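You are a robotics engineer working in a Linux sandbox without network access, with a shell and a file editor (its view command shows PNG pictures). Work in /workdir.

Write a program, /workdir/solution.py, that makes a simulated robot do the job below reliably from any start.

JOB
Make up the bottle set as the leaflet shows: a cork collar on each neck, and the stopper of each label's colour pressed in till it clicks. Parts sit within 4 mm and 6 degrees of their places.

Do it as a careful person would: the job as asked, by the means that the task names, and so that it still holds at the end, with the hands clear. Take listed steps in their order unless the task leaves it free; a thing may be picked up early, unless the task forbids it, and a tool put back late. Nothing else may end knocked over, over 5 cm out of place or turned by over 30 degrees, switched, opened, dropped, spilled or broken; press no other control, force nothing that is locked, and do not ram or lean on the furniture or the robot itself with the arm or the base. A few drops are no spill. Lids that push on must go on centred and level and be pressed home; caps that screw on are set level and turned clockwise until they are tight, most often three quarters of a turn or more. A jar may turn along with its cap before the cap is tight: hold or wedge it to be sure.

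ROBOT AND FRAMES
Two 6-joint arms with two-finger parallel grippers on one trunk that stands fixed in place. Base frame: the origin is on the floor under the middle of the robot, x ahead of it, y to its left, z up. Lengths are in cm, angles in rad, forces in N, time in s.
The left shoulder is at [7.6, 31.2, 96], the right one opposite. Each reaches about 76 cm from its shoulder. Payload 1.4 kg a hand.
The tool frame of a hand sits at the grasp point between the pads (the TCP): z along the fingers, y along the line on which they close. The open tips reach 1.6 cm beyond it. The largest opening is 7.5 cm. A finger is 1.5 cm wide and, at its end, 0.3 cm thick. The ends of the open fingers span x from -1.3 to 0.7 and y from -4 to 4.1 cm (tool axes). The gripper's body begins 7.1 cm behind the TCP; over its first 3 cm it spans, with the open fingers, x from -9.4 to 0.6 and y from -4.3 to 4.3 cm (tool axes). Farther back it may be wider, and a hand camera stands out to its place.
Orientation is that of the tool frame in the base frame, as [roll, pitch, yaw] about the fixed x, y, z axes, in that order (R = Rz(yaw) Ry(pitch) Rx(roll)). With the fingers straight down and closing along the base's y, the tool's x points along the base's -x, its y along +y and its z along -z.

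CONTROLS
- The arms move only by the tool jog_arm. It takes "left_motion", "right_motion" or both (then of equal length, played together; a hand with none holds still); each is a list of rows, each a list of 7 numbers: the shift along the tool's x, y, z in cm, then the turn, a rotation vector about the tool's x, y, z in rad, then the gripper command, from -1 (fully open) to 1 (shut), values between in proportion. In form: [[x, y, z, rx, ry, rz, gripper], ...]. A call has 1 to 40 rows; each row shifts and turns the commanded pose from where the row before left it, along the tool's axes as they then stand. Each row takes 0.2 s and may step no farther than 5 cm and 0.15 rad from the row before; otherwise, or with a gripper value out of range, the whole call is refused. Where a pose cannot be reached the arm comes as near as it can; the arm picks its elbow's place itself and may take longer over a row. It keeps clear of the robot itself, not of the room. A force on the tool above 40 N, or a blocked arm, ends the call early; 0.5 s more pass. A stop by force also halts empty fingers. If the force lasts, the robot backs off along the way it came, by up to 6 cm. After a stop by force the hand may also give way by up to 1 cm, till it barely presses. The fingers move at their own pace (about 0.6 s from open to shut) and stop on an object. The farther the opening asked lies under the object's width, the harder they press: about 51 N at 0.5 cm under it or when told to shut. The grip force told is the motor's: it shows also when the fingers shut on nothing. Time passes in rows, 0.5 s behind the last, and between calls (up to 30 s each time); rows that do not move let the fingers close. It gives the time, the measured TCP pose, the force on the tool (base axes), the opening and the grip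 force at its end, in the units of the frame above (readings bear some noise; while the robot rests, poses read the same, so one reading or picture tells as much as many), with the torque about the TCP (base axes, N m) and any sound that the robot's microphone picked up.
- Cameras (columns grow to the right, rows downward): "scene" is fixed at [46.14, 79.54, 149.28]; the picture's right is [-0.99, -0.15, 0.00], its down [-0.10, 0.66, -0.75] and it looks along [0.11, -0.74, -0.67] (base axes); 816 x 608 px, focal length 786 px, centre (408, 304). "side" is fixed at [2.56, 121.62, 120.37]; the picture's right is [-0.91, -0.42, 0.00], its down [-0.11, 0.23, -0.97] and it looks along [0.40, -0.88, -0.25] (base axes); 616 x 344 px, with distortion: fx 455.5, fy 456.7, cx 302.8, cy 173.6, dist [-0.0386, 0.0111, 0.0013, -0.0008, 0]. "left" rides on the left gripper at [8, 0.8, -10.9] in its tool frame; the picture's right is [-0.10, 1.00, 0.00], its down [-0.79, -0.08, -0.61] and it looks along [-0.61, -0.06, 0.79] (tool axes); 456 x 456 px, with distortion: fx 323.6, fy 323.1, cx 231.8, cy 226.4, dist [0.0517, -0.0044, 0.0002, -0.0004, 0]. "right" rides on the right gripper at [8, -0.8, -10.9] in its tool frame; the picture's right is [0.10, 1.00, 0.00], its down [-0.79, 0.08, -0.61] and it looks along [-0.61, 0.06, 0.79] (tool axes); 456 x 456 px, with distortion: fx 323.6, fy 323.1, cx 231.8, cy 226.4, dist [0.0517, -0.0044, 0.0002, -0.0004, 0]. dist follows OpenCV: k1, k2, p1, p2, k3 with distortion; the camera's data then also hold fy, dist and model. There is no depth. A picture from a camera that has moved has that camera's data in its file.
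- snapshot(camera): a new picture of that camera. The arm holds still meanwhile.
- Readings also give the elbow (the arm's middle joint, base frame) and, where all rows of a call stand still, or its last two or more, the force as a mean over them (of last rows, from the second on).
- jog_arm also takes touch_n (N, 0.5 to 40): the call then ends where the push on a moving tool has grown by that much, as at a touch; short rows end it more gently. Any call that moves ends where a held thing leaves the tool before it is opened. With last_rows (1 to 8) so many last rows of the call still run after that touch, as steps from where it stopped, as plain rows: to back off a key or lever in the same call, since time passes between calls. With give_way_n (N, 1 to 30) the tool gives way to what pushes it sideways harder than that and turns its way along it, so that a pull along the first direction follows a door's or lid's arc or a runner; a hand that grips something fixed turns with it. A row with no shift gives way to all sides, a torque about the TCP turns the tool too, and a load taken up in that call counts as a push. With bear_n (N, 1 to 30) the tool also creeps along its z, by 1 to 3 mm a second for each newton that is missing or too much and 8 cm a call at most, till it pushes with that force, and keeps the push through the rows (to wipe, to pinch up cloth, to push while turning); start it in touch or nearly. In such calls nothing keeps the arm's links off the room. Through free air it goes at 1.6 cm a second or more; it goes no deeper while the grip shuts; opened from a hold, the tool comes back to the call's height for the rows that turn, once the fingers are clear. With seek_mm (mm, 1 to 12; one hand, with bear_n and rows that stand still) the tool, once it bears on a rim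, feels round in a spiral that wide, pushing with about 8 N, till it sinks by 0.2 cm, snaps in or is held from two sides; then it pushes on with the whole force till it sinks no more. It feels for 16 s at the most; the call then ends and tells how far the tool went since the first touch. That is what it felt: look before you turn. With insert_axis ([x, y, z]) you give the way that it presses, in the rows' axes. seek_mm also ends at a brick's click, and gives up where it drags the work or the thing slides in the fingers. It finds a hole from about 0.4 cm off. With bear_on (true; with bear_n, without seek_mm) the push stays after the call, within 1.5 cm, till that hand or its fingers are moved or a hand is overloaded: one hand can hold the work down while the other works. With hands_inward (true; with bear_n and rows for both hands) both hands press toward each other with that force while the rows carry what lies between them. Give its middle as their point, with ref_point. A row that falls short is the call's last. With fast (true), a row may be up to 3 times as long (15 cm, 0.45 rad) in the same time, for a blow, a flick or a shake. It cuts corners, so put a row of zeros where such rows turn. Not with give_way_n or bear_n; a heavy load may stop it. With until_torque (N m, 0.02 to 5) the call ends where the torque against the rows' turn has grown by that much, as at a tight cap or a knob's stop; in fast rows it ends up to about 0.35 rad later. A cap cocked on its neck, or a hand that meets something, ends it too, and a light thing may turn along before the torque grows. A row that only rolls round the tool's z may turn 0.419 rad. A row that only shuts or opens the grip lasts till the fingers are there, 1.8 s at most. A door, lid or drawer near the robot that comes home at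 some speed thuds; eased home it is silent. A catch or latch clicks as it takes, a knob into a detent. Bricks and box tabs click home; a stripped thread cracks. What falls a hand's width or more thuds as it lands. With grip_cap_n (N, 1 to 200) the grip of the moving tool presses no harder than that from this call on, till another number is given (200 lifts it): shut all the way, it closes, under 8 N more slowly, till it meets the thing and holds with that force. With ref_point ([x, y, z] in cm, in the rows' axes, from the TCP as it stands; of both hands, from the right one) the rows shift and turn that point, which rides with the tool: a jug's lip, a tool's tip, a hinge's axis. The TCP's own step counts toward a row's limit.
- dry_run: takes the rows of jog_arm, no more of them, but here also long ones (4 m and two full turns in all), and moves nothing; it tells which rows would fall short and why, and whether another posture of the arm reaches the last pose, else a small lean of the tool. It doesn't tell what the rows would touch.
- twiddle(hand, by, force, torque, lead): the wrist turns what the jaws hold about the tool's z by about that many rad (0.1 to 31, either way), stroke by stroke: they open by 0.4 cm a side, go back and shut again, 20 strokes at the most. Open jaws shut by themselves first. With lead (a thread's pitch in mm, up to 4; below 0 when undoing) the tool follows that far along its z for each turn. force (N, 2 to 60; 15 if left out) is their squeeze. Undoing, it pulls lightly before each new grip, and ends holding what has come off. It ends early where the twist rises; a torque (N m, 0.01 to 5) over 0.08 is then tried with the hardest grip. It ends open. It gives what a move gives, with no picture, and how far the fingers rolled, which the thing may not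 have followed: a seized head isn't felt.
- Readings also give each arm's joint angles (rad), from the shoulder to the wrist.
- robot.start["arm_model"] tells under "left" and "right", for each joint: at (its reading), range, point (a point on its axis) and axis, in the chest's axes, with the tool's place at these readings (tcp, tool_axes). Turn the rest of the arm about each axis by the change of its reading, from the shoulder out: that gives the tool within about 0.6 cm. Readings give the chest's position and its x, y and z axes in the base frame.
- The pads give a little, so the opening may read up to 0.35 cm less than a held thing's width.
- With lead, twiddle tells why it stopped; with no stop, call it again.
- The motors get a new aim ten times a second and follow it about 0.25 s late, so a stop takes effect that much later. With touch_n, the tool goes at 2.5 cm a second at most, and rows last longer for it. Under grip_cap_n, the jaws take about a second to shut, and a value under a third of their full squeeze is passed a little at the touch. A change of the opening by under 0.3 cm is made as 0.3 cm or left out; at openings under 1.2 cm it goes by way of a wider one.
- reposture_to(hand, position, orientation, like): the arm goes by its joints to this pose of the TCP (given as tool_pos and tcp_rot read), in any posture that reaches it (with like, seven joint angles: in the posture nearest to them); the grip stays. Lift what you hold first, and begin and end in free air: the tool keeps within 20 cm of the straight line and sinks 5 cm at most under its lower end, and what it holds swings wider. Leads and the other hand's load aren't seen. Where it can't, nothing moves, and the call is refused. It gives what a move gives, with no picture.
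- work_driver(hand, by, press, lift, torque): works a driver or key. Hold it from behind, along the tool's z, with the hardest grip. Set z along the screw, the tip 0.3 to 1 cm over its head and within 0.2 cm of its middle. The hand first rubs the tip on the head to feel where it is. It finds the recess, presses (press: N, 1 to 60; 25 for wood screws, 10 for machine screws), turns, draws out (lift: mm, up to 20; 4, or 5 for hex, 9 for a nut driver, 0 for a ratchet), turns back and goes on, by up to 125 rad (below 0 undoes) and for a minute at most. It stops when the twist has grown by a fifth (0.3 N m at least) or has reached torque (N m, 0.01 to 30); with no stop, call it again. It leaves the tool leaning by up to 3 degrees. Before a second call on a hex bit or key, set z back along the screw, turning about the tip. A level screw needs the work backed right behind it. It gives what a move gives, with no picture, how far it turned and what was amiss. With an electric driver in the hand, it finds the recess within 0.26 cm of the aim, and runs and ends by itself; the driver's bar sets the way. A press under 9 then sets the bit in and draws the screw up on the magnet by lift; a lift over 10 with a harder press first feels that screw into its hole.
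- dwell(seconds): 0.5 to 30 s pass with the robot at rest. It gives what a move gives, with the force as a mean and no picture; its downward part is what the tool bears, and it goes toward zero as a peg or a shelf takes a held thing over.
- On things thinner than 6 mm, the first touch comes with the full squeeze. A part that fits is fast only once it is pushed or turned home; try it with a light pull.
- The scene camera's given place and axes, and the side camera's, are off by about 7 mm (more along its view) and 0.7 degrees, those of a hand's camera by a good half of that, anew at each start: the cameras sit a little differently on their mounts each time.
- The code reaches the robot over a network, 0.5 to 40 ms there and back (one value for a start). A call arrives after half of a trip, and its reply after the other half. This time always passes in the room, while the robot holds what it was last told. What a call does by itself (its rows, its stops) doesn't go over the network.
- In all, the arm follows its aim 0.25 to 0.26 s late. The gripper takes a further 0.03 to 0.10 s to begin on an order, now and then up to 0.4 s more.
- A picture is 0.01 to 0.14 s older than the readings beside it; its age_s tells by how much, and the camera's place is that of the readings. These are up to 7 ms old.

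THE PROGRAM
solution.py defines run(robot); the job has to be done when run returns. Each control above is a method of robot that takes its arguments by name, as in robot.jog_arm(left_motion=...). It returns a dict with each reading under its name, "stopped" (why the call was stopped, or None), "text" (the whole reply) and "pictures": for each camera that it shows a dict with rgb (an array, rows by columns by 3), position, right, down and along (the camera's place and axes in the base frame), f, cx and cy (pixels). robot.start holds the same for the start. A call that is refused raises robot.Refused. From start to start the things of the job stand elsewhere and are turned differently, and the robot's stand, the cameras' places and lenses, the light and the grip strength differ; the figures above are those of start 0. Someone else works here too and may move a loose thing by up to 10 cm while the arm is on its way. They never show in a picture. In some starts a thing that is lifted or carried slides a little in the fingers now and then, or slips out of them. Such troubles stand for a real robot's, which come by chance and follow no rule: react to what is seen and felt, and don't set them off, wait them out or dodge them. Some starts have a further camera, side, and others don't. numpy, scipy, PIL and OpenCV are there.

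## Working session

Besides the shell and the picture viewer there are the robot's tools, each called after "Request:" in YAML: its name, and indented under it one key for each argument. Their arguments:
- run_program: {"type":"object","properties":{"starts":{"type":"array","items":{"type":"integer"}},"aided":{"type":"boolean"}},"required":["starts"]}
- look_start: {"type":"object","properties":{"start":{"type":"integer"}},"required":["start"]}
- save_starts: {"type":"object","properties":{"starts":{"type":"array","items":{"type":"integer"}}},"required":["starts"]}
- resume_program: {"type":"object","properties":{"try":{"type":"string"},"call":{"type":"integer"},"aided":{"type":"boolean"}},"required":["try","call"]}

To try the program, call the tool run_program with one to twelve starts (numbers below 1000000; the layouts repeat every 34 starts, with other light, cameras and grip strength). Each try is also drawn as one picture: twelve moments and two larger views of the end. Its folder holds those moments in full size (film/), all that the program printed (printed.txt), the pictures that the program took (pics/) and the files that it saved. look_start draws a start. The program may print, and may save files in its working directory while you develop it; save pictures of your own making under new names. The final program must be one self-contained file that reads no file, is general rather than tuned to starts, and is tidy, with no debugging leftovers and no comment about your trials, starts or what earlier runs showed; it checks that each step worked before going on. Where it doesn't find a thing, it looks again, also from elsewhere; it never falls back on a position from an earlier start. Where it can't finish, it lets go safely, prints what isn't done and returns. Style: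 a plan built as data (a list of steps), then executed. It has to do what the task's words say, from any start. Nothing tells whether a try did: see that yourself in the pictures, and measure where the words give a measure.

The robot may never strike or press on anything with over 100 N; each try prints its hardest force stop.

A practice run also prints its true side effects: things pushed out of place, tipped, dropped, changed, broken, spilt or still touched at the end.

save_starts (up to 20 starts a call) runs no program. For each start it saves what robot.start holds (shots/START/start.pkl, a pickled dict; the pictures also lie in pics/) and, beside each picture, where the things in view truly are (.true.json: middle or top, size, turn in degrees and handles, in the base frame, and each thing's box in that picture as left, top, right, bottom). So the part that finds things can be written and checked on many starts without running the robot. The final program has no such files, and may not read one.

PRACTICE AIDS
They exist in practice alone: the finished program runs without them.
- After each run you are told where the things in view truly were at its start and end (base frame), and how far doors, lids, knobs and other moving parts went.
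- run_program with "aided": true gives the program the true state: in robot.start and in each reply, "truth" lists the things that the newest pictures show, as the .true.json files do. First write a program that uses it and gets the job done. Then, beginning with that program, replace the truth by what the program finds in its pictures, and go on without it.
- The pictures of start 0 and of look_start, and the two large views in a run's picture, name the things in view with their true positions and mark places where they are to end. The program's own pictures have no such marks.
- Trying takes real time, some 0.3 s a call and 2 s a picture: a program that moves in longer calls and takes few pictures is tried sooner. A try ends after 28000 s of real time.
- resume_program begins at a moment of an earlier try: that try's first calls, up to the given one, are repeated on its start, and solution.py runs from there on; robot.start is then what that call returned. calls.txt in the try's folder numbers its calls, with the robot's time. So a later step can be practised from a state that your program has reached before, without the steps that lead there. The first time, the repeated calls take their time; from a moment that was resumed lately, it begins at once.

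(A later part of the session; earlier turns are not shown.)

Request:
run_program:
  starts: [0]
  aided: true

```text
start 0: the program ran to its end; ended at 54 s after 75 calls; force stops 0; side effects: none; picture: runs/003_start0/film.png
truly, at the start (base frame, cm): bottle stand middle [56.3, 14.0, 75.5], turned -88.0 degrees; green trial bottle middle [66.7, 22.0, 79.6], turned 125.0 degrees; cork neck collar middle [55.6, -28.6, 74.6], turned 179.0 degrees; brown trial bottle middle [46.9, 16.1, 79.6], turned -170.0 degrees; cork neck collar middle [73.4, -11.8, 74.6], turned -84.0 degrees; blue trial bottle middle [61.5, 38.7, 79.6], turned -123.0 degrees; cork neck collar middle [49.2, -18.5, 74.6], turned 67.0 degrees; clear trial bottle middle [47.9, 25.0, 79.6], turned 96.0 degrees; cork neck collar middle [41.1, -24.0, 74.6], turned -106.0 degrees; red trial stopper middle [43.3, 8.3, 75.7], turned -38.0 degrees; black trial stopper middle [65.6, 12.9, 75.7], turned 120.0 degrees; white trial stopper middle [67.2, -25.4, 75.7], turned -17.0 degrees; yellow trial stopper middle [41.1, -13.4, 75.7], turned 167.0 degrees
truly, at the end (base frame, cm): bottle stand middle [56.3, 14.0, 75.5], turned -88.0 degrees; green trial bottle middle [66.7, 22.0, 79.6], turned 125.0 degrees; cork neck collar middle [55.6, -28.6, 74.6], turned 179.0 degrees; brown trial bottle middle [46.9, 16.1, 79.6], turned -170.0 degrees; cork neck collar middle [73.4, -11.8, 74.6], turned -84.0 degrees; blue trial bottle middle [61.5, 38.7, 79.6], turned -123.0 degrees; cork neck collar middle [49.2, -18.5, 74.6], turned 67.0 degrees; clear trial bottle middle [47.9, 25.0, 79.6], turned 96.0 degrees; cork neck collar middle [41.1, -24.0, 74.6], turned -106.0 degrees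; red trial stopper middle [43.3, 8.3, 75.7], turned -38.0 degrees; black trial stopper middle [65.6, 12.9, 75.7], turned 120.0 degrees; white trial stopper middle [67.2, -25.4, 75.7], turned -17.0 degrees; yellow trial stopper middle [41.1, -13.4, 75.7], turned 167.0 degrees; stopper holder middle [55.0, -8.5, 75.2], turned -90.0 degrees
 -0.02] F [-3.8, 1.3, -4.6] None []
go [39.6 19.6 99.5] 31.4 err [-0.12  0.12 -0.77] [-0.21  1.2   0.03] F [-2.7, 1.9, -3.3] None []
go [39.6 19.6 99.6] 32.1 err [-0.1   0.11 -0.74] [-0.21  1.2   0.03] F [-2.1, 1.4, -3.3] None []
go [39.6 19.6 99.7] 32.8 err [-0.04  0.06 -0.64] [-0.32  0.92 -0.03] F [-3.6, 2.0, -3.1] None []
go [39.6 19.6 99.8] 33.6 err [-0.09  0.09 -0.66] [-0.21  1.03 -0.03] F [-3.1, 2.7, -4.2] None []
go [39.6 19.6 99.7] 34.3 err [-0.09  0.09 -0.55] [-0.21  1.03 -0.09] F [-2.6, 0.1, -3.3] None []
go [39.6 19.6 99.6] 35.0 err [-0.07  0.08 -0.45] [-0.32  1.03 -0.09] F [-1.9, 1.1, -2.1] None []
go [39.6 19.6 99.5] 35.8 err [-0.06  0.07 -0.35] [-0.32  0.92 -0.09] F [-0.4, 0.3, -0.6] None []
go [39.6 19.6 99.4] 36.5 err [-0.06  0.06 -0.25] [-0.32  0.92 -0.09] F [1.0, 0.3, -0.6] None []
go [39.6 19.6 99.3] 37.2 err [-0.05  0.06 -0.15] [-0.32  0.92 -0.09] F [1.9, -0.6, 1.0] None []
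go [39.6 19.6 99.2] 37.9 err [-0.05  0.05 -0.05] [-0.32  0.92 -0.09] F [3.8, -0.2, 1.1] None []
go [39.6 19.6 99.1] 38.7 err [-0.01  0.03  0.03] [-0.32  0.69 -0.09] F [4.3, -0.8, 2.4] None []
go [39.6 19.6 99. ] 39.4 err [ 0.03  0.03 -0.02] [-0.32  0.69 -0.09] F [5.5, -0.4, 3.2] None []
go [39.6 19.6 98.9] 40.1 err [0.07 0.02 0.04] [-0.32  0.63 -0.09] F [6.2, -1.8, 3.4] None []
go [39.6 19.6 98.8] 40.9 err [0.09 0.01 0.03] [-0.38  0.57 -0.09] F [5.7, -0.6, 1.9] None []
left hand would fall short: row 1 (row 1: joint 4 at its end (1 is at the shoulder); short by 26.6 cm and 0.0 rad; no clear posture reaches the last pose from here)
go [40. 20. 99.] 41.6 err [-0.26 -0.23 -0.17] [-0.32  0.57  0.09] F [-1.2, 0.0, -1.8] None []
go [45. 14. 92.] 43.0 err [-0.57  0.36  0.41] [-0.32  0.8  -0.49] F [-7.8, 2.8, -2.8] None []
go [50.  5. 92.] 43.9 err [-3.51  6.07  0.38] [-1.39 -1.   21.21] F [-10.9, 4.0, -2.9] None []
go [50.  5. 92.] 46.3 err [-4.09  6.25 -0.99] [ 0.16  1.64 17.44] F [9.2, -4.2, 1.7] None []
go [ 55. -10.  92.] 47.3 err [-6.51 19.05  0.4 ] [-2.64 -0.86 73.92] F [-10.3, 3.0, -3.1] None []
go [40. 25. 95.] 50.0 err [-21.21 -18.87  -1.14] [-0.82  0.34 63.29] F [2.8, -2.8, 0.6] None []
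go [40. 25. 95.] 51.0 err [-21.2  -18.82  -1.16] [-0.82  0.34 63.81] F [3.6, -3.9, 0.0] None []
go [40. 25. 95.] 51.9 err [-21.19 -18.82  -1.17] [-0.86  0.17 64.04] F [2.5, -2.7, 0.6] None []
go [40. 25. 95.] 52.9 err [-21.22 -18.82  -1.18] [-0.83  0.12 63.92] F [3.6, -2.6, 1.0] None []
go [40. 25. 95.] 53.9 err [-21.2  -18.8   -1.18] [-0.83  0.12 64.21] F [3.4, -2.4, 1.2] None []
```

```bash
cd /workdir; ls -R runs | head -60; cat runs/003_start0/printed.txt; tail -32 runs/003_start0/calls.txt | cut -c1-250
```

```text
runs:
003_start0

runs/003_start0:
calls.txt
film
film.png
log.pkl
pics
printed.txt
solution.py

runs/003_start0/film:
00_0s.png
01_5s.png
02_10s.png
03_15s.png
04_20s.png
05_26s.png
06_36s.png
07_41s.png
08_46s.png
09_52s.png
10_54s.png
11_54s.png

runs/003_start0/pics:
000_left.json
000_left.png
000_right.json
000_right.png
000_scene.json
000_scene.png
000_side.json
000_side.png
003_left.json
003_left.png
064_left.json
064_left.png
066_left.json
066_left.png
068_left.json
068_left.png
071_left.json
071_left.png
073_left.json
073_left.png
075_left.json
075_left.png
077_left.json
077_left.png
080_left.json
080_left.png
082_left.json
082_left.png
084_left.json
084_left.png
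085_scene.json
085_scene.png
go [40. 20. 99.] 2.8 err [0.01 0.09 0.17] [-0.79 -1.02 -1.01] F [-6.7, 1.6, -3.3] None []
t: 2.8
left_tool_pos: [40.01, 20.09, 99.17]
left_tcp_rot: [-3.128, 0.018, 3.124]
left_contact_force: [-6.7, 1.6, -3.3]
left_torque: [0.01, -0.07, -0.1]
left_gripper_width: 7.5
left_grasp_force: 0.0
left_joint angles: [0.251, 0.483, 0.0, 1.171, 1.466, 1.562, 0.234]
left_elbow: [19.81, 26.41, 119.41]
right_tool_pos: [27.43, -44.81, 99.84]
right_tcp_rot: [-3.131, -0.004, 3.133]
right_contact_force: [0.0, -0.5, 0.6]
right_torque: [0.01, -0.01, -0.01]
right_gripper_width: 7.5
right_grasp_force: 0.1
right_joint angles: [-0.517, 0.096, 0.0, 1.651, 1.391, 1.581, -0.506]
right_elbow: [9.99, -32.2, 122.3]
left joints allow a turn about the tool's z of: [2.443, -1.745]
chest position: [-0.01, 0.0, 96.01]
chest axes: [[1.0, 0.0, 0.0], [0.0, 1.0, 0.0], [0.0, 0.0, 1.0]]
dict_keys(['stopped', 'text', 't', 'left_tool_pos', 'left_tcp_rot', 'left_contact_force', 'left_torque', 'left_gripper_width', 'left_grasp_force', 'left_joint angles', 'left_elbow', 'right_tool_pos', 'right_tcp_rot', 'right_contact_force', 'right_torque', 'right_gripper_width', 'right_grasp_force', 'right_joint angles', 'right_elbow', "left joints allow a turn about the tool's z of", 'chest position', 'chest axes', 'truth', 'pictures'])
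dwell 4.3 err [-0.2  -0.02  0.3 ] [-0.72 -0.51 -0.27] F [-7.4, 2.5, -4.5] None []
taken dict_keys(['stopped', 'text', 'taken', 'truth', 'pictures'])
go [40.1 20.  99. ] 5.0 err [-0.22 -0.05  0.22] [-0.72 -0.4  -0.27] F [-8.2, 2.0, -3.7] None []
go [40.2 20.  99. ] 5.8 err [-0.24 -0.04  0.24] [-0.72 -0.51 -0.27] F [-8.3, 2.8, -4.1] None []
go [40.3 20.  99. ] 6.5 err [-0.24 -0.1   0.24] [-0.72 -0.51 -0.27] F [-8.2, 2.4, -4.5] None []
go [40.4 20.  99. ] 7.2 err [-0.19 -0.11  0.24] [-0.72 -0.51 -0.27] F [-7.8, 1.9, -4.3] None []
go [40.5 20.  99. ] 8.0 err [-0.27 -0.11  0.25] [-0.72 -0.51 -0.21] F [-8.5, 3.1, -3.9] None []
go [40.6 20.  99. ] 8.7 err [-0.22 -0.11  0.28] [-0.72 -0.51 -0.21] F [-7.6, 2.3, -3.4] None []
go [40.5 20.  99. ] 9.4 err [-0.13 -0.13  0.28] [-0.72 -0.51 -0.21] F [-4.1, 1.0, -1.5] None []
go [40.4 20.  99. ] 10.2 err [-0.03 -0.17  0.33] [-0.72 -0.51 -0.27] F [-1.1, 1.0, -0.6] None []
go [40.3 20.  99. ] 10.9 err [ 0.07 -0.16  0.33] [-0.72 -0.51 -0.21] F [-1.1, 0.6, 0.5] None []
go [40.2 20.  99. ] 11.6 err [ 0.16 -0.17  0.32] [-0.72 -0.51 -0.27] F [3.0, 0.1, 2.6] None []
go [40.1 20.  99. ] 12.4 err [ 0.25 -0.17  0.32] [-0.72 -0.51 -0.27] F [3.8, -0.1, 3.5] None []
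go [40. 20. 99.] 13.1 err [ 0.19 -0.14  0.1 ] [-0.61 -0.11 -0.26] F [4.3, -1.5, 2.1] None []
go [39.9 20.  99. ] 13.8 err [ 0.25 -0.13  0.07] [-0.49  0.   -0.26] F [5.1, -1.2, 3.3] None []
go [39.8 20.  99. ] 14.6 err [ 0.09 -0.07 -0.17] [-0.38  0.69 -0.26] F [6.6, -1.3, 3.1] None []
go [39.7 20.  99. ] 15.3 err [ 0.15 -0.07 -0.2 ] [-0.32  0.8  -0.32] F [6.7, -1.7, 2.8] None []
go [39.6 20.  99. ] 16.0 err [ 0.08 -0.04 -0.39] [-0.15  1.2  -0.26] F [7.5, -0.8, 3.1] None []
go [39.6 20.1 99. ] 16.7 err [ 0.1  -0.13 -0.4 ] [-0.15  1.2  -0.26] F [6.8, -1.9, 2.2] None []
go [39.6 20.2 99. ] 17.5 err [ 0.09 -0.19 -0.43] [-0.15  1.2  -0.2 ] F [7.1, -1.4, 2.5] None []
go [39.6 20.3 99. ] 18.2 err [ 0.12 -0.22 -0.43] [-0.2   1.26 -0.09] F [7.7, -2.5, 3.5] None []
go [39.6 20.4 99. ] 18.9 err [ 0.05 -0.26 -0.52] [-0.2   1.38 -0.09] F [6.7, -2.6, 2.3] None []
go [39.6 20.5 99. ] 19.7 err [ 0.05 -0.35 -0.48] [-0.21  1.26 -0.02] F [8.0, -1.9, 3.2] None []
go [39.6 20.6 99. ] 20.4 err [ 0.06 -0.41 -0.48] [-0.21  1.26 -0.02] F [7.4, -2.9, 2.4] None []
go [39.6 20.5 99. ] 21.1 err [-0.02 -0.3  -0.47] [-0.21  1.38 -0.02] F [6.8, -2.1, 2.3] None []
go [39.6 20.4 99. ] 21.9 err [-0.03 -0.22 -0.46] [-0.21  1.38 -0.02] F [6.5, -1.8, 2.5] None []
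go [39.6 20.3 99. ] 22.6 err [-0.05 -0.15 -0.49] [-0.2   1.38 -0.09] F [5.8, -2.2, 2.1] None []
go [39.6 20.2 99. ] 23.3 err [-0.06 -0.09 -0.49] [-0.2   1.38 -0.2 ] F [5.6, -1.0, 1.6] None []
go [39.6 20.1 99. ] 24.1 err [-0.05 -0.05 -0.47] [-0.2   1.38 -0.2 ] F [3.6, -1.4, 0.8] None []
go [39.6 20.  99. ] 24.8 err [-0.06  0.02 -0.47] [-0.2   1.38 -0.2 ] F [3.5, -0.6, -0.2] None []
go [39.6 19.9 99. ] 25.5 err [-0.07  0.1  -0.46] [-0.2   1.38 -0.2 ] F [3.7, -0.2, 0.3] None []
go [39.6 19.8 99. ] 26.2 err [-0.09  0.16 -0.48] [-0.2   1.38 -0.09] F [1.7, -0.3, 0.2] None []
go [39.6 19.7 99. ] 27.0 err [-0.1   0.21 -0.48] [-0.2   1.38 -0.09] F [2.3, 0.7, 0.1] None []
go [39.6 19.6 99. ] 27.7 err [-0.16  0.12 -0.46] [-0.2   1.38 -0.09] F [1.7, 0.6, -0.6] None []
go [39.6 19.6 99.1] 28.4 err [-0.16  0.12 -0.56] [-0.21  1.38 -0.02] F [-1.5, 1.4, -1.8] None []
go [39.6 19.6 99.2] 29.2 err [-0.17  0.12 -0.64] [-0.21  1.38 -0.02] F [-1.4, 1.1, -2.8] None []
go [39.6 19.6 99.3] 29.9 err [-0.17  0.12 -0.72] [-0.21  1.38 -0.02] F [-3.6, 0.9, -3.6] None []
go [39.6 19.6 99.4] 30.6 err [-0.13  0.12 -0.76] [-0.21  1.26 -0.02] F [-3.8, 1.3, -4.6] None []
go [39.6 19.6 99.5] 31.4 err [-0.12  0.12 -0.77] [-0.21  1.2   0.03] F [-2.7, 1.9, -3.3] None []
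go [39.6 19.6 99.6] 32.1 err [-0.1   0.11 -0.74] [-0.21  1.2   0.03] F [-2.1, 1.4, -3.3] None []
go [39.6 19.6 99.7] 32.8 err [-0.04  0.06 -0.64] [-0.32  0.92 -0.03] F [-3.6, 2.0, -3.1] None []
go [39.6 19.6 99.8] 33.6 err [-0.09  0.09 -0.66] [-0.21  1.03 -0.03] F [-3.1, 2.7, -4.2] None []
go [39.6 19.6 99.7] 34.3 err [-0.09  0.09 -0.55] [-0.21  1.03 -0.09] F [-2.6, 0.1, -3.3] None []
go [39.6 19.6 99.6] 35.0 err [-0.07  0.08 -0.45] [-0.32  1.03 -0.09] F [-1.9, 1.1, -2.1] None []
go [39.6 19.6 99.5] 35.8 err [-0.06  0.07 -0.35] [-0.32  0.92 -0.09] F [-0.4, 0.3, -0.6] None []
go [39.6 19.6 99.4] 36.5 err [-0.06  0.06 -0.25] [-0.32  0.92 -0.09] F [1.0, 0.3, -0.6] None []
go [39.6 19.6 99.3] 37.2 err [-0.05  0.06 -0.15] [-0.32  0.92 -0.09] F [1.9, -0.6, 1.0] None []
go [39.6 19.6 99.2] 37.9 err [-0.05  0.05 -0.05] [-0.32  0.92 -0.09] F [3.8, -0.2, 1.1] None []
go [39.6 19.6 99.1] 38.7 err [-0.01  0.03  0.03] [-0.32  0.69 -0.09] F [4.3, -0.8, 2.4] None []
go [39.6 19.6 99. ] 39.4 err [ 0.03  0.03 -0.02] [-0.32  0.69 -0.09] F [5.5, -0.4, 3.2] None []
go [39.6 19.6 98.9] 40.1 err [0.07 0.02 0.04] [-0.32  0.63 -0.09] F [6.2, -1.8, 3.4] None []
go [39.6 19.6 98.8] 40.9 err [0.09 0.01 0.03] [-0.38  0.57 -0.09] F [5.7, -0.6, 1.9] None []
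left hand would fall short: row 1 (row 1: joint 4 at its end (1 is at the shoulder); short by 26.6 cm and 0.0 rad; no clear posture reaches the last pose from here)
go [40. 20. 99.] 41.6 err [-0.26 -0.23 -0.17] [-0.32  0.57  0.09] F [-1.2, 0.0, -1.8] None []
go [45. 14. 92.] 43.0 err [-0.57  0.36  0.41] [-0.32  0.8  -0.49] F [-7.8, 2.8, -2.8] None []
go [50.  5. 92.] 43.9 err [-3.51  6.07  0.38] [-1.39 -1.   21.21] F [-10.9, 4.0, -2.9] None []
go [50.  5. 92.] 46.3 err [-4.09  6.25 -0.99] [ 0.16  1.64 17.44] F [9.2, -4.2, 1.7] None []
go [ 55. -10.  92.] 47.3 err [-6.51 19.05  0.4 ] [-2.64 -0.86 73.92] F [-10.3, 3.0, -3.1] None []
go [40. 25. 95.] 50.0 err [-21.21 -18.87  -1.14] [-0.82  0.34 63.29] F [2.8, -2.8, 0.6] None []
go [40. 25. 95.] 51.0 err [-21.2  -18.82  -1.16] [-0.82  0.34 63.81] F [3.6, -3.9, 0.0] None []
go [40. 25. 95.] 51.9 err [-21.19 -18.82  -1.17] [-0.86  0.17 64.04] F [2.5, -2.7, 0.6] None []
go [40. 25. 95.] 52.9 err [-21.22 -18.82  -1.18] [-0.83  0.12 63.92] F [3.6, -2.6, 1.0] None []
go [40. 25. 95.] 53.9 err [-21.2  -18.8   -1.18] [-0.83  0.12 64.21] F [3.4, -2.4, 1.2] None []
44 34.3 s jog_arm
45 35.0 s jog_arm
46 35.8 s jog_arm
47 36.5 s jog_arm
48 37.2 s jog_arm
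49 37.9 s jog_arm
50 38.7 s jog_arm
51 39.4 s jog_arm
52 40.1 s jog_arm
53 40.9 s jog_arm
54 40.9 s dry_run
55 41.6 s jog_arm
56 41.6 s snapshot
57 43.0 s jog_arm
58 43.0 s snapshot
59 43.9 s jog_arm
60 44.0 s snapshot
61 46.3 s jog_arm
62 46.3 s snapshot
63 47.3 s jog_arm
64 47.3 s snapshot
65 50.0 s jog_arm
66 50.0 s snapshot
67 51.0 s jog_arm
68 51.0 s snapshot
69 51.9 s jog_arm
70 52.0 s snapshot
71 52.9 s jog_arm
72 52.9 s snapshot
73 53.9 s jog_arm
74 53.9 s snapshot
75 53.9 s snapshot
```

```bash
cd /workdir; cat > tmp/tile.py <<'E'
import sys,cv2,numpy as np,os
out=sys.argv[1];n=int(sys.argv[2]);sc=float(sys.argv[3])
ims=[]
for f in sys.argv[4:]:
    im=cv2.imread(f); im=cv2.resize(im,None,fx=sc,fy=sc,interpolation=cv2.INTER_CUBIC if sc>1 else cv2.INTER_AREA)
    cv2.putText(im,os.path.basename(f)[:-4],(3,14),0,.5,(0,255,255),1);ims.append(im)
h=max(i.shape[0] for i in ims);w=max(i.shape[1] for i in ims)
ims=[np.pad(i,((0,h-i.shape[0]),(0,w-i.shape[1]),(0,0))) for i in ims]
while len(ims)%n: ims.append(ims[0]*0)
cv2.imwrite(out,np.vstack([np.hstack(ims[k:k+n]) for k in range(0,len(ims),n)]))
E
cd runs/003_start0/pics; python3 /workdir/tmp/tile.py /workdir/tmp/a.png 3 1.2 064_left.png 066_left.png 068_left.png 077_left.png 080_left.png 084_left.png; cat 064_left.json
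```

```text
{"position": [31.91, 20.82, 109.86], "right": [0.096, 0.9954, -0.0084], "down": [0.793, -0.0714, 0.6049], "along": [0.6016, -0.0647, -0.7962], "f": 323.6, "cx": 231.8, "cy": 226.4, "fy": 323.1, "dist": [0.0517, -0.0044, 0.0002, -0.0004, 0], "model": "radial", "age_s": 0.111}
```

View /workdir/tmp/a.png

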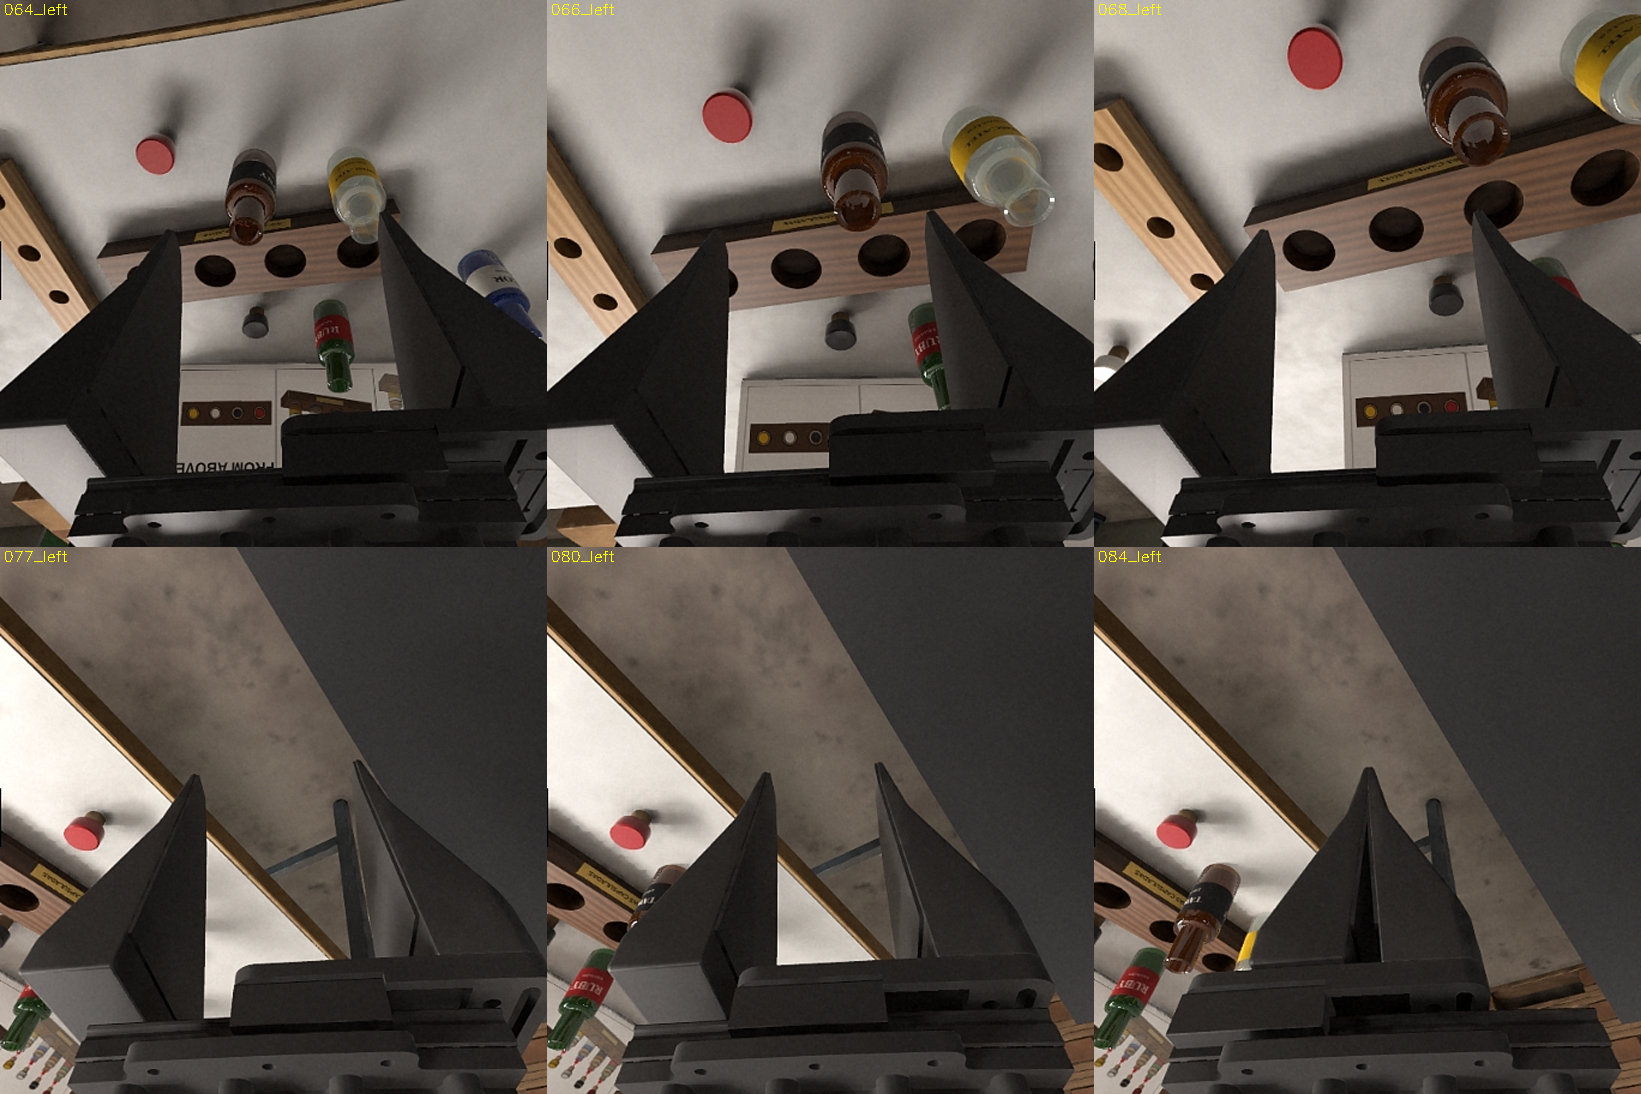

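```bash
cd /workdir; cat > tmp/kin0.py <<'E'
import pickle,numpy as np
from scipy.spatial.transform import Rotation as Rot
np.set_printoptions(precision=3,suppress=True,linewidth=150)
def fk(m,q):
    R=np.eye(3);t=np.zeros(3)
    for j in range(7):
        a=np.array(m['axis'][j]);
        if not a.any(): continue
        p=np.array(m['point'][j]);Rj=Rot.from_rotvec(a/np.linalg.norm(a)*(q[j]-m['at'][j])).as_matrix()
        t=t+R@(p-Rj@p);R=R@Rj
    return R@np.array(m['tcp'])+t,R@np.array(m['tool_axes']).T
for i in (0,1,2,7):
  s=pickle.load(open(f'shots/{i}/start.pkl','rb'))
  for h in('left','right'):
    m=s['arm_model'][h]
    q=np.array([0,0,0,np.pi/2,0,np.pi/2,0])
    R=np.eye(3);t=np.zeros(3);out=[]
    for j in range(7):
        a=np.array(m['axis'][j]);
        if not a.any(): continue
        p=np.array(m['point'][j]);Rj=Rot.from_rotvec(a/np.linalg.norm(a)*(q[j]-m['at'][j])).as_matrix()
        out.append((R@p+t,R@a))
        t=t+R@(p-Rj@p);R=R@Rj
    if i<2:
        print(i,h)
        for o in out: print('  ',*o)
    print(*fk(m,q))
E
python3 tmp/kin0.py
```

```text
0 left
   [ 6.   30.   -4.09] [ 0.  0. -1.]
   [ 8.002 29.995  0.   ] [-0.  1.  0.]
   [ 8.    30.001 26.397] [-0.  1. -0.]
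   [32.502 30.003 32.404] [-0.  1. -0.]
   [39.909 30.004 36.349] [0. 0. 1.]
   [43.432 30.    32.406] [-1.  0.  0.]
[56.542 29.996 28.004] [[ 0. -0.  1.]
 [-0.  1. -0.]
 [-1. -0. -0.]]
0 right
   [  6.   -30.    -4.09] [0. 0. 1.]
   [  7.997 -29.994   0.   ] [-0.  1.  0.]
   [  7.996 -29.999  26.403] [-0.  1. -0.]
   [ 32.499 -29.994  32.405] [-0.  1. -0.]
   [ 39.901 -29.996  36.351] [ 0.  0. -1.]
   [ 43.429 -29.994  32.406] [1. 0. 0.]
[ 56.531 -29.994  28.001] [[ 0. -0.  1.]
 [-0.  1.  0.]
 [-1. -0.  0.]]
1 left
   [ 6.   30.   -4.09] [ 0.  0. -1.]
   [ 7.995 29.999  0.   ] [-0.  1.  0.]
   [ 8.001 29.997 26.4  ] [-0.  1. -0.]
   [32.501 30.    32.396] [-0.  1.  0.]
   [39.9   29.998 36.345] [-0.  0.  1.]
   [43.423 30.004 32.394] [-1.  0. -0.]
[56.528 30.005 28.   ] [[ 0.  0.  1.]
 [-0.  1. -0.]
 [-1. -0.  0.]]
1 right
   [  6.   -30.    -4.09] [0. 0. 1.]
   [  8.    -30.002   0.   ] [0. 1. 0.]
   [  7.998 -29.992  26.401] [0. 1. 0.]
   [ 32.504 -29.995  32.401] [0. 1. 0.]
   [ 39.9   -30.007  36.349] [ 0. -0. -1.]
   [ 43.434 -30.003  32.401] [ 1. -0.  0.]
[ 56.534 -30.008  27.998] [[ 0.  0.  1.]
 [-0.  1. -0.]
 [-1.  0.  0.]]
[56.532 30.003 28.   ] [[-0. -0.  1.]
 [ 0.  1.  0.]
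 [-1.  0.  0.]]
[ 56.532 -30.001  27.997] [[ 0.  0.  1.]
 [ 0.  1. -0.]
 [-1.  0.  0.]]
[56.526 29.995 28.007] [[ 0.  0.  1.]
 [-0.  1. -0.]
 [-1. -0.  0.]]
[ 56.534 -29.994  28.005] [[ 0. -0.  1.]
 [ 0.  1.  0.]
 [-1. -0.  0.]]
```

```bash
cd /workdir; cat > tmp/kin.py <<'E'
import pickle,numpy as np
from scipy.spatial.transform import Rotation as Rot
np.set_printoptions(precision=3,suppress=True,linewidth=170)
def rx(a): c,s=np.cos(a),np.sin(a);return np.array([[1,0,0],[0,c,-s],[0,s,c]])
def ry(a): c,s=np.cos(a),np.sin(a);return np.array([[c,0,s],[0,1,0],[-s,0,c]])
def rz(a): c,s=np.cos(a),np.sin(a);return np.array([[c,-s,0],[s,c,0],[0,0,1]])
LO=np.array([-2.583,-1.536,0.035,-1.536,0.035,-2.059]);HI=np.array([3.019,2.059,3.054,1.536,3.107,2.059])
SIDE={'left':1,'right':-1}
def fk(h,q):
    s=SIDE[h]
    R=rz(-s*q[0]);p=np.array([6,30*s,96.])+R@[2,0,0]
    R=R@ry(q[1]);p=p+R@[0,0,26.4]
    R=R@ry(q[2]-np.pi/2);p=p+R@[24.5,0,6]
    R=R@ry(q[3]);p=p+R@[7.4,0,0]
    R=R@rz(s*(q[4]-np.pi/2))@rx(-s*q[5]);p=p+R@[16.63,0,-4.4]
    return p,R@ry(np.pi/2)
def ik(h,p,R):
    s=SIDE[h]
    W=p-R@[4.4,0,16.63]-[6,30*s,96.]
    a=np.arctan2(W[1],W[0]);Rl=rz(-a)@R;z=Rl[:,2]
    pit=np.arctan2(-z[2],z[0]);yaw=np.arcsin(np.clip(z[1],-1,1))
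    r=np.hypot(W[0],W[1])-2-7.4*np.cos(pit);u=W[2]+7.4*np.sin(pit)
    L1,L2=26.4,np.hypot(24.5,6);b=np.arctan2(6,24.5)
    c=(r*r+u*u-L1*L1-L2*L2)/(2*L1*L2)
    if abs(c)>1: return None
    e=np.arccos(c);q2=np.arctan2(r,u)-np.arctan2(L2*np.sin(e),L1+L2*np.cos(e));q3=e+b
    M=(ry(pit)@rz(yaw)).T@Rl@ry(-np.pi/2)
    return np.array([-s*a,q2,q3,pit-(q2+q3-np.pi/2),np.pi/2+s*yaw,-s*np.arctan2(M[2,1],M[1,1])])
def ok(q,m=0.05): return q is not None and (q>LO+m).all() and (q<HI-m).all()
def tool(psi,th): return rz(psi)@ry(-th)@np.diag([-1.,1,-1])
if __name__=='__main__':
    for i in (0,1,2):
        s=pickle.load(open(f'shots/{i}/start.pkl','rb'))
        for h in SIDE:
            q=np.delete(s[h+'_joint angles'],2);p,R=fk(h,q)
            print(p-s[h+'_tool_pos'],np.abs(R-Rot.from_euler('xyz',s[h+'_tcp_rot']).as_matrix()).max(),ik(h,p,R)-q)
    for z in (75.5,83,86,90,95,100):
        print('z',z)
        for th in (-45,-30,-15,0,10,20,30,40,50,60):
            out=[]
            for psi in (0,30,60,90,115):
                rr=[r for r in np.arange(8,80,.5) if ok(ik('left',np.array([6+r,30,z]),tool(np.radians(psi),np.radians(th))))]
                out.append('%4.1f-%4.1f'%(rr[0],rr[-1]) if rr else '    -    ')
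            print('  th %3d'%th,*out,sep='  ')
    allt=pickle.load(open('tmp/allt.pkl','rb'))
    for i in range(34):
        st=[t for t in allt[i] if 'stand' in t['name']][0];a=np.radians(st['yaw'])
        H=np.array(st['centre'][:2])+np.outer([-10.5,-3.5,3.5,10.5],[np.cos(a),np.sin(a)])
        d=lambda P,y:np.round(np.hypot(P[:,0]-6,P[:,1]-y)).astype(int)
        f=lambda k:np.array([t['centre'][:2] for t in allt[i] if k in t['name']])
        print(i,'holes L',d(H,30),'R',d(H,-30),'bot',np.minimum(d(f('l bottle'),30),d(f('l bottle'),-30)),'col',np.minimum(d(f('collar'),30),d(f('collar'),-30)),'stp',np.minimum(d(f('l stopper'),30),d(f('l stopper'),-30)))
E
python3 tmp/kin.py
```

```text
[0.042 0.02  0.003] 0.0015917926289896345 [ 0. -0.  0. -0.  0.  0.]
[-0.018 -0.013  0.03 ] 0.0024369828630865526 [ 0. -0.  0. -0.  0.  0.]
[ 0.014 -0.039 -0.002] 0.0008182456566746075 [ 0. -0. -0.  0.  0. -0.]
[ 0.004  0.01  -0.   ] 0.0005856761872518549 [-0.  0.  0. -0.  0. -0.]
[0.025 0.001 0.001] 0.0010253295891918465 [-0. -0.  0. -0.  0.  0.]
[-0.007  0.01  -0.005] 0.0007593707457650097 [ 0. -0.  0.  0.  0.  0.]
z 75.5
  th -45   8.0-27.0   8.0-29.0   8.0-36.5   8.0-49.0   8.0-59.0
  th -30   8.0-35.0   8.0-37.0   8.0-42.5   8.0-51.0   8.0-58.5
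  th -15   8.0-42.5   8.0-43.5   8.0-47.5   8.0-52.5  11.5-57.0
  th   0   8.0-49.0   8.0-49.5   8.5-51.0  10.5-53.0  12.5-55.0
  th  10  11.0-53.0  11.0-53.0  11.0-53.0  11.0-53.0  11.5-53.5
  th  20  15.5-57.5  15.0-57.0  13.0-55.5  10.5-53.0      -    
  th  30  20.0-61.5  18.5-60.5  14.0-57.0  11.5-52.5      -    
  th  40  24.0-65.5  21.5-64.0  12.5-59.0  20.5-52.0      -    
  th  50  27.5-69.0  24.5-67.0  13.5-60.5  33.0-50.5      -    
  th  60  33.0-72.0  26.0-69.5  17.5-62.0      -          -    
z 83
  th -45   8.0-23.0   8.0-25.5   8.0-33.0   8.0-48.0   8.0-59.5
  th -30   8.0-31.5   8.0-33.5   8.0-40.0   8.0-50.5   8.0-58.0
  th -15   8.0-40.0   8.0-41.5   8.0-45.5   8.0-51.5   8.0-56.0
  th   0   8.0-47.5   8.0-48.0   8.0-50.0   8.0-52.0   8.0-54.0
  th  10   8.0-52.0   8.0-52.0   8.0-52.0   8.0-52.0   8.0-51.5
  th  20   8.0-56.5   8.0-55.5   8.0-54.0   8.0-52.0      -    
  th  30   8.0-60.5   8.0-59.5   8.0-56.0  11.5-51.5      -    
  th  40  19.5-65.0   8.0-63.0   9.5-58.0  20.5-50.5      -    
  th  50  25.5-68.5  21.0-66.5  13.5-60.0  33.0-48.5      -    
  th  60  30.0-72.0  26.0-69.5  17.5-62.0      -          -    
z 86
  th -45   8.0-20.5   8.0-23.0   8.0-31.0   8.0-47.0   8.0-59.0
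  th -30   8.0-29.0   8.0-31.5   8.0-38.5   8.0-49.5   8.0-57.5
  th -15   8.0-38.5   8.0-40.0   8.0-44.0   8.0-50.5   8.0-55.5
  th   0   8.0-46.5   8.0-47.0   8.0-48.5   8.0-51.0   8.0-53.0
  th  10   8.0-51.0   8.0-51.0   8.0-51.0   8.0-51.0   8.0-50.5
  th  20   8.0-55.5   8.0-55.0   8.0-53.5   8.0-50.5      -    
  th  30   8.0-60.0   8.0-58.5   8.0-55.5  11.5-50.0      -    
  th  40  11.5-64.0   8.0-62.5   9.5-57.5  20.5-49.0      -    
  th  50  22.0-68.0  10.0-66.0  13.5-59.5  33.0-47.0      -    
  th  60  28.5-71.5  12.5-69.5  17.5-61.5      -          -    
z 90
  th -45   8.0-15.5   8.0-17.5   8.0-26.0   8.0-45.0   8.0-58.5
  th -30   8.0-24.5   8.0-27.0   8.0-34.5   8.0-47.5   8.0-56.5
  th -15   8.0-35.0   8.0-36.5   8.0-41.5   8.0-48.5   8.0-54.0
  th   0   8.0-44.5   8.0-45.0   8.0-46.5   8.0-49.0   8.0-50.5
  th  10   8.0-50.0   8.0-49.5   8.0-49.5   8.0-48.5   8.0-47.5
  th  20   8.0-54.0   8.0-53.5   8.0-52.0   8.0-48.5      -    
  th  30   8.0-58.5   8.0-57.5   8.0-54.0  11.5-47.5      -    
  th  40   9.5-63.0   8.5-61.5   9.5-56.0  20.5-46.0      -    
  th  50  14.5-67.5  10.5-65.0  13.5-58.5  33.0-43.5      -    
  th  60  18.5-71.0  12.5-68.5  17.5-60.5      -          -    
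z 95
  th -45      -          -          -      10.0-39.5   9.5-57.0
  th -30      -          -       8.5-26.0   8.5-43.0  10.0-54.5
  th -15   8.0-28.0   8.0-30.0   8.0-36.0   8.0-44.5   9.5-51.0
  th   0   8.0-40.5   8.0-41.0   8.0-42.5   8.0-44.5  10.0-46.5
  th  10   8.0-47.0   8.0-47.0   8.0-46.0   8.5-44.5  11.5-42.5
  th  20   8.0-52.0   8.0-51.5   8.0-49.0  11.0-44.0      -    
  th  30   8.0-56.5   8.0-55.5  10.0-52.0  13.5-42.5      -    
  th  40   8.0-61.5  10.0-59.5  12.0-54.0  20.5-40.5      -    
  th  50  11.5-66.0  12.0-63.5  14.0-56.5      -          -    
  th  60  16.5-70.0  14.0-67.5  17.5-59.0      -          -    
z 100
  th -45      -          -          -          -      17.5-55.0
  th -30      -          -          -      21.5-33.5  16.5-51.0
  th -15      -          -          -      17.5-36.5  16.0-46.0
  th   0  12.0-33.0  12.5-33.5  14.0-35.0  16.0-37.0  18.0-39.0
  th  10   9.0-42.5   9.5-42.0  12.0-40.0  16.5-36.5  25.0-29.0
  th  20   8.0-49.0   8.5-48.0  12.0-44.5  19.5-35.0      -    
  th  30   8.0-54.0   9.5-52.5  13.5-48.0      -          -    
  th  40   8.0-59.0  11.0-57.0  15.5-51.5      -          -    
  th  50  10.0-63.5  13.0-61.5  17.5-54.0      -          -    
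  th  60  12.5-68.0  15.0-65.5  20.0-56.5      -          -    
0 holes L [50 52 54 57] R [74 69 65 61] bot [61 43 56 42] col [50 70 45 36] stp [43 62 61 39]
1 holes L [29 32 37 41] R [41 46 51 57] bot [28 36 41 25] col [27 48 34 40] stp [49 29 27 54]
2 holes L [57 52 47 43] R [54 56 59 62] bot [50 37 29 22] col [26 29 58 51] stp [34 33 37 39]
3 holes L [42 43 45 48] R [73 67 62 58] bot [32 35 55 41] col [62 39 67 65] stp [42 47 66 36]
4 holes L [44 48 52 57] R [33 39 45 51] bot [37 21 49 37] col [21 30 36 34] stp [39 47 27 59]
5 holes L [42 41 42 43] R [73 67 61 55] bot [29 26 48 40] col [43 58 60 55] stp [37 37 31 59]
6 holes L [37 38 39 42] R [71 65 59 54] bot [28 35 29 46] col [25 46 51 30] stp [58 29 46 47]
7 holes L [41 37 34 32] R [38 44 51 57] bot [52 43 36 26] col [46 57 57 49] stp [41 31 39 26]
8 holes L [39 42 45 50] R [65 60 55 52] bot [50 27 39 27] col [56 32 34 60] stp [33 38 21 39]
9 holes L [57 54 52 51] R [60 64 69 74] bot [59 38 40 64] col [33 44 60 44] stp [52 67 44 41]
10 holes L [58 52 48 44] R [58 60 63 66] bot [51 34 25 24] col [26 29 37 40] stp [63 39 48 37]
11 holes L [37 38 40 43] R [71 66 60 55] bot [27 49 40 28] col [36 39 28 54] stp [52 50 22 50]
12 holes L [30 37 44 51] R [51 54 57 61] bot [47 23 40 54] col [48 33 35 45] stp [28 50 49 40]
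13 holes L [42 47 52 58] R [44 49 55 61] bot [35 34 44 42] col [33 31 49 58] stp [34 38 39 52]
14 holes L [48 42 37 33] R [47 50 54 58] bot [19 34 51 34] col [58 38 33 65] stp [31 58 35 34]
15 holes L [49 42 35 28] R [68 65 62 60] bot [40 27 57 44] col [34 33 54 55] stp [40 54 41 58]
16 holes L [37 37 38 40] R [72 66 60 54] bot [48 45 40 26] col [34 49 49 57] stp [58 52 28 34]
17 holes L [55 55 56 57] R [69 74 80 86] bot [33 39 50 42] col [48 57 31 40] stp [69 36 35 45]
18 holes L [31 33 36 39] R [62 56 50 44] bot [25 44 33 15] col [47 32 35 28] stp [51 23 20 41]
19 holes L [45 48 51 56] R [63 58 53 50] bot [61 59 35 33] col [41 25 37 62] stp [58 36 31 42]
20 holes L [59 54 48 44] R [63 64 66 68] bot [26 58 34 54] col [29 26 51 48] stp [38 38 44 34]
21 holes L [58 52 45 39] R [69 63 58 53] bot [39 57 54 30] col [41 49 64 45] stp [44 37 33 57]
22 holes L [31 34 38 43] R [42 47 53 59] bot [41 40 26 31] col [46 40 35 23] stp [30 45 30 42]
23 holes L [43 36 29 22] R [41 43 46 50] bot [23 17 40 39] col [43 25 17 47] stp [52 47 17 38]
24 holes L [38 37 39 41] R [73 67 61 56] bot [22 55 48 36] col [27 42 34 59] stp [32 25 50 52]
25 holes L [49 45 42 41] R [57 61 66 71] bot [55 54 27 27] col [40 56 58 49] stp [40 36 61 34]
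26 holes L [37 38 39 42] R [71 65 59 54] bot [27 27 54 28] col [32 43 36 54] stp [42 25 26 35]
27 holes L [55 58 61 66] R [65 61 57 55] bot [63 46 40 52] col [38 68 43 39] stp [48 50 48 71]
28 holes L [39 42 45 49] R [54 48 42 36] bot [53 30 47 39] col [30 45 31 58] stp [53 51 26 40]
29 holes L [24 30 37 44] R [53 56 59 63] bot [39 33 29 24] col [22 58 29 37] stp [25 55 14 57]
30 holes L [29 34 40 46] R [39 42 45 50] bot [40 21 39 24] col [35 36 27 44] stp [55 26 16 39]
31 holes L [62 55 49 43] R [69 63 57 52] bot [44 31 47 49] col [55 56 45 45] stp [36 39 28 59]
32 holes L [46 47 48 51] R [75 81 86 92] bot [36 36 41 25] col [30 32 24 35] stp [40 42 49 61]
33 holes L [43 45 48 52] R [68 63 58 54] bot [57 31 33 45] col [41 25 32 35] stp [42 35 35 60]
```

```bash
cd /workdir; mkdir -p exp; sed -n '1,/^def tool/p' tmp/kin.py > exp/base.py; cat >> exp/base.py <<'E'
LOG=[]
class Arm:
    def __init__(s,robot,h):
        s.robot,s.h=robot,h;s.r=robot.start;s.g=-1
        s.p,s.R=s.pose();s.q=ik(h,s.p,s.R)
    def pose(s): return np.array(s.r[s.h+'_tool_pos']),Rot.from_euler('xyz',s.r[s.h+'_tcp_rot']).as_matrix()
    def qm(s): return ik(s.h,*s.pose())
    def play(s,poses,**kw):
        rows=[]
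        for p,R in poses:
            rows.append([*map(float,s.R.T@(p-s.p)),*map(float,Rot.from_matrix(s.R.T@R).as_rotvec()),s.g]);s.p,s.R=p,R
        for i in range(0,len(rows),40):
            s.r=s.robot.jog_arm(**{s.h+'_motion':rows[i:i+40]},**kw)
            if s.r['stopped'] or 'short' in s.r['text']: print('STOP',s.r['stopped'],[l for l in s.r['text'].split('\n') if not l.startswith(('left_','right_','chest'))])
        s.q=ik(s.h,s.p,s.R)
        LOG.append(dict(kind='move',h=s.h,qc=s.q,qm=s.qm(),r=s.r))
        return s.r
    def toq(s,q,hold=0,**kw):
        n=max(1,int(np.ceil(np.abs(q-s.q).max()/0.06)))
        return s.play([fk(s.h,s.q+(q-s.q)*k/n) for k in list(range(1,n+1))+[n]*hold],**kw)
    def line(s,p,R=None,hold=0,step=2,**kw):
        p=np.array(p,float);R=s.R if R is None else R
        rv=Rot.from_matrix(s.R.T@R).as_rotvec()
        n=max(1,int(np.ceil(max(np.linalg.norm(p-s.p)/step,np.linalg.norm(rv)/.1))))
        return s.play([(s.p+(p-s.p)*k/n,s.R@Rot.from_rotvec(rv*k/n).as_matrix()) for k in list(range(1,n+1))+[n]*hold],**kw)
    def to(s,p,psi,th,hold=3):
        p=np.array(p,float);a=np.arctan2(p[1]-30*SIDE[s.h],p[0]-6)
        q=ik(s.h,p,tool(a+np.radians(psi),np.radians(th)))
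        if not ok(q,0.02): print('no ik',p,psi,th);return False
        s.toq(q,hold);return True
    def snap(s,cam=None):
        r=s.robot.snapshot(camera=cam or s.h)
        LOG.append(dict(kind='pic',h=s.h,cam=cam or s.h,qc=s.q,qm=s.qm(),r=s.r,pic=r['pictures'][cam or s.h],truth=r.get('truth'),g=s.g))
def save(): pickle.dump(LOG,open('log.pkl','wb'))
E
cat exp/base.py - > solution.py <<'E'
def run(robot):
    L=Arm(robot,'left');Rr=Arm(robot,'right')
    for A,P,th in ((L,[45,25,97],20),(Rr,[55,-20,95],35)):
        A.to(P,0,th)
        q0=A.q.copy()
        for j in range(6):
            amp=[.016,.016,.02,.05,.05,.05][j]
            for k in [1,2,3,4,3,2,1,0,-1,-2,-3,-4,-2,0]:
                q=q0.copy();q[j]+=amp*k/4;A.toq(q,1);LOG[-1]['j']=j
            LOG.append(dict(kind='dwell',h=A.h,r=robot.dwell(seconds=2)))
    save()
E
```

```text
(no output)
```

Request:
run_program:
  starts: [1,2]

```text
start 1: the program ran to its end; ended at 193 s after 182 calls; force stops 0; side effects: none; picture: runs/004_start1/film.png
truly, at the start (base frame, cm): bottle stand middle [33.8, 9.8, 75.5], turned 18.0 degrees; green trial bottle middle [33.9, 25.6, 79.6], turned 107.0 degrees; cork neck collar middle [21.9, -7.6, 74.6], turned -136.0 degrees; brown trial bottle middle [38.6, -13.6, 79.6], turned 17.0 degrees; cork neck collar middle [50.9, -12.5, 74.6], turned 45.0 degrees; blue trial bottle middle [46.7, 23.5, 79.6], turned 109.0 degrees; cork neck collar middle [37.1, -43.6, 74.6], turned 96.0 degrees; clear trial bottle middle [27.2, 42.6, 79.6], turned 18.0 degrees; cork neck collar middle [46.1, -34.2, 74.6], turned 34.0 degrees; red trial stopper middle [55.2, -33.1, 75.7], turned 61.0 degrees; black trial stopper middle [28.7, -47.9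, 75.7], turned 172.0 degrees; white trial stopper middle [32.7, -34.9, 75.7], turned 121.0 degrees; yellow trial stopper middle [54.2, -5.6, 75.7], turned -49.0 degrees; stopper holder middle [35.0, -23.5, 75.2], turned -90.0 degrees
truly, at the end (base frame, cm): bottle stand middle [33.8, 9.8, 75.5], turned 18.0 degrees; green trial bottle middle [33.9, 25.6, 79.6], turned 107.0 degrees; cork neck collar middle [21.9, -7.6, 74.6], turned -136.0 degrees; brown trial bottle middle [38.6, -13.6, 79.6], turned 17.0 degrees; cork neck collar middle [50.9, -12.5, 74.6], turned 45.0 degrees; blue trial bottle middle [46.7, 23.5, 79.6], turned 109.0 degrees; cork neck collar middle [37.1, -43.6, 74.6], turned 96.0 degrees; clear trial bottle middle [27.2, 42.6, 79.6], turned 18.0 degrees; cork neck collar middle [46.1, -34.2, 74.6], turned 34.0 degrees; red trial stopper middle [55.2, -33.1, 75.7], turned 61.0 degrees; black trial stopper middle [28.7, -47.9, 75.7], turned 172.0 degrees; white trial stopper middle [32.7, -34.9, 75.7], turned 121.0 degrees; yellow trial stopper middle [54.2, -5.6, 75.7], turned -49.0 degrees; leaflet middle [70.3, -0.5, 87.3], turned -97.0 degrees; stopper holder middle [35.0, -23.5, 75.2], turned -90.0 degrees

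start 2: the program ran to its end; ended at 194 s after 182 calls; force stops 0; side effects: none; picture: runs/004_start2/film.png
truly, at the start (base frame, cm): bottle stand middle [49.9, 7.0, 75.5], turned 107.0 degrees; green trial bottle middle [55.3, 35.1, 79.6], turned -31.0 degrees; cork neck collar middle [31.5, -36.8, 74.6], turned -36.0 degrees; brown trial bottle middle [43.1, 35.2, 79.6], turned 114.0 degrees; cork neck collar middle [33.1, -20.6, 74.6], turned 89.0 degrees; blue trial bottle middle [35.1, 29.4, 79.6], turned 136.0 degrees; cork neck collar middle [63.7, -27.8, 74.6], turned -11.0 degrees; clear trial bottle middle [27.2, 22.5, 79.6], turned -35.0 degrees; cork neck collar middle [55.7, -20.3, 74.6], turned 68.0 degrees; red trial stopper middle [40.1, -29.7, 75.7], turned -68.0 degrees; black trial stopper middle [27.6, 5.5, 75.7], turned -162.0 degrees; white trial stopper middle [33.1, 5.4, 75.7], turned -164.0 degrees; yellow trial stopper middle [34.2, -2.7, 75.7], turned 74.0 degrees; stopper holder middle [40.0, -13.5, 75.2], turned -90.0 degrees
truly, at the end (base frame, cm): bottle stand middle [49.9, 7.0, 75.5], turned 107.0 degrees; green trial bottle middle [55.3, 35.1, 79.6], turned -31.0 degrees; cork neck collar middle [31.5, -36.8, 74.6], turned -36.0 degrees; brown trial bottle middle [43.1, 35.2, 79.6], turned 114.0 degrees; cork neck collar middle [33.1, -20.6, 74.6], turned 89.0 degrees; blue trial bottle middle [35.1, 29.4, 79.6], turned 136.0 degrees; cork neck collar middle [63.7, -27.8, 74.6], turned -11.0 degrees; clear trial bottle middle [27.2, 22.5, 79.6], turned -35.0 degrees; cork neck collar middle [55.7, -20.3, 74.6], turned 68.0 degrees; red trial stopper middle [40.1, -29.7, 75.7], turned -68.0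 degrees; black trial stopper middle [27.6, 5.5, 75.7], turned -162.0 degrees; white trial stopper middle [33.1, 5.4, 75.7], turned -164.0 degrees; yellow trial stopper middle [34.2, -2.7, 75.7], turned 74.0 degrees; stopper holder middle [40.0, -13.5, 75.2], turned -90.0 degrees; leaflet middle [75.9, 3.0, 87.3], turned -83.0 degrees
```

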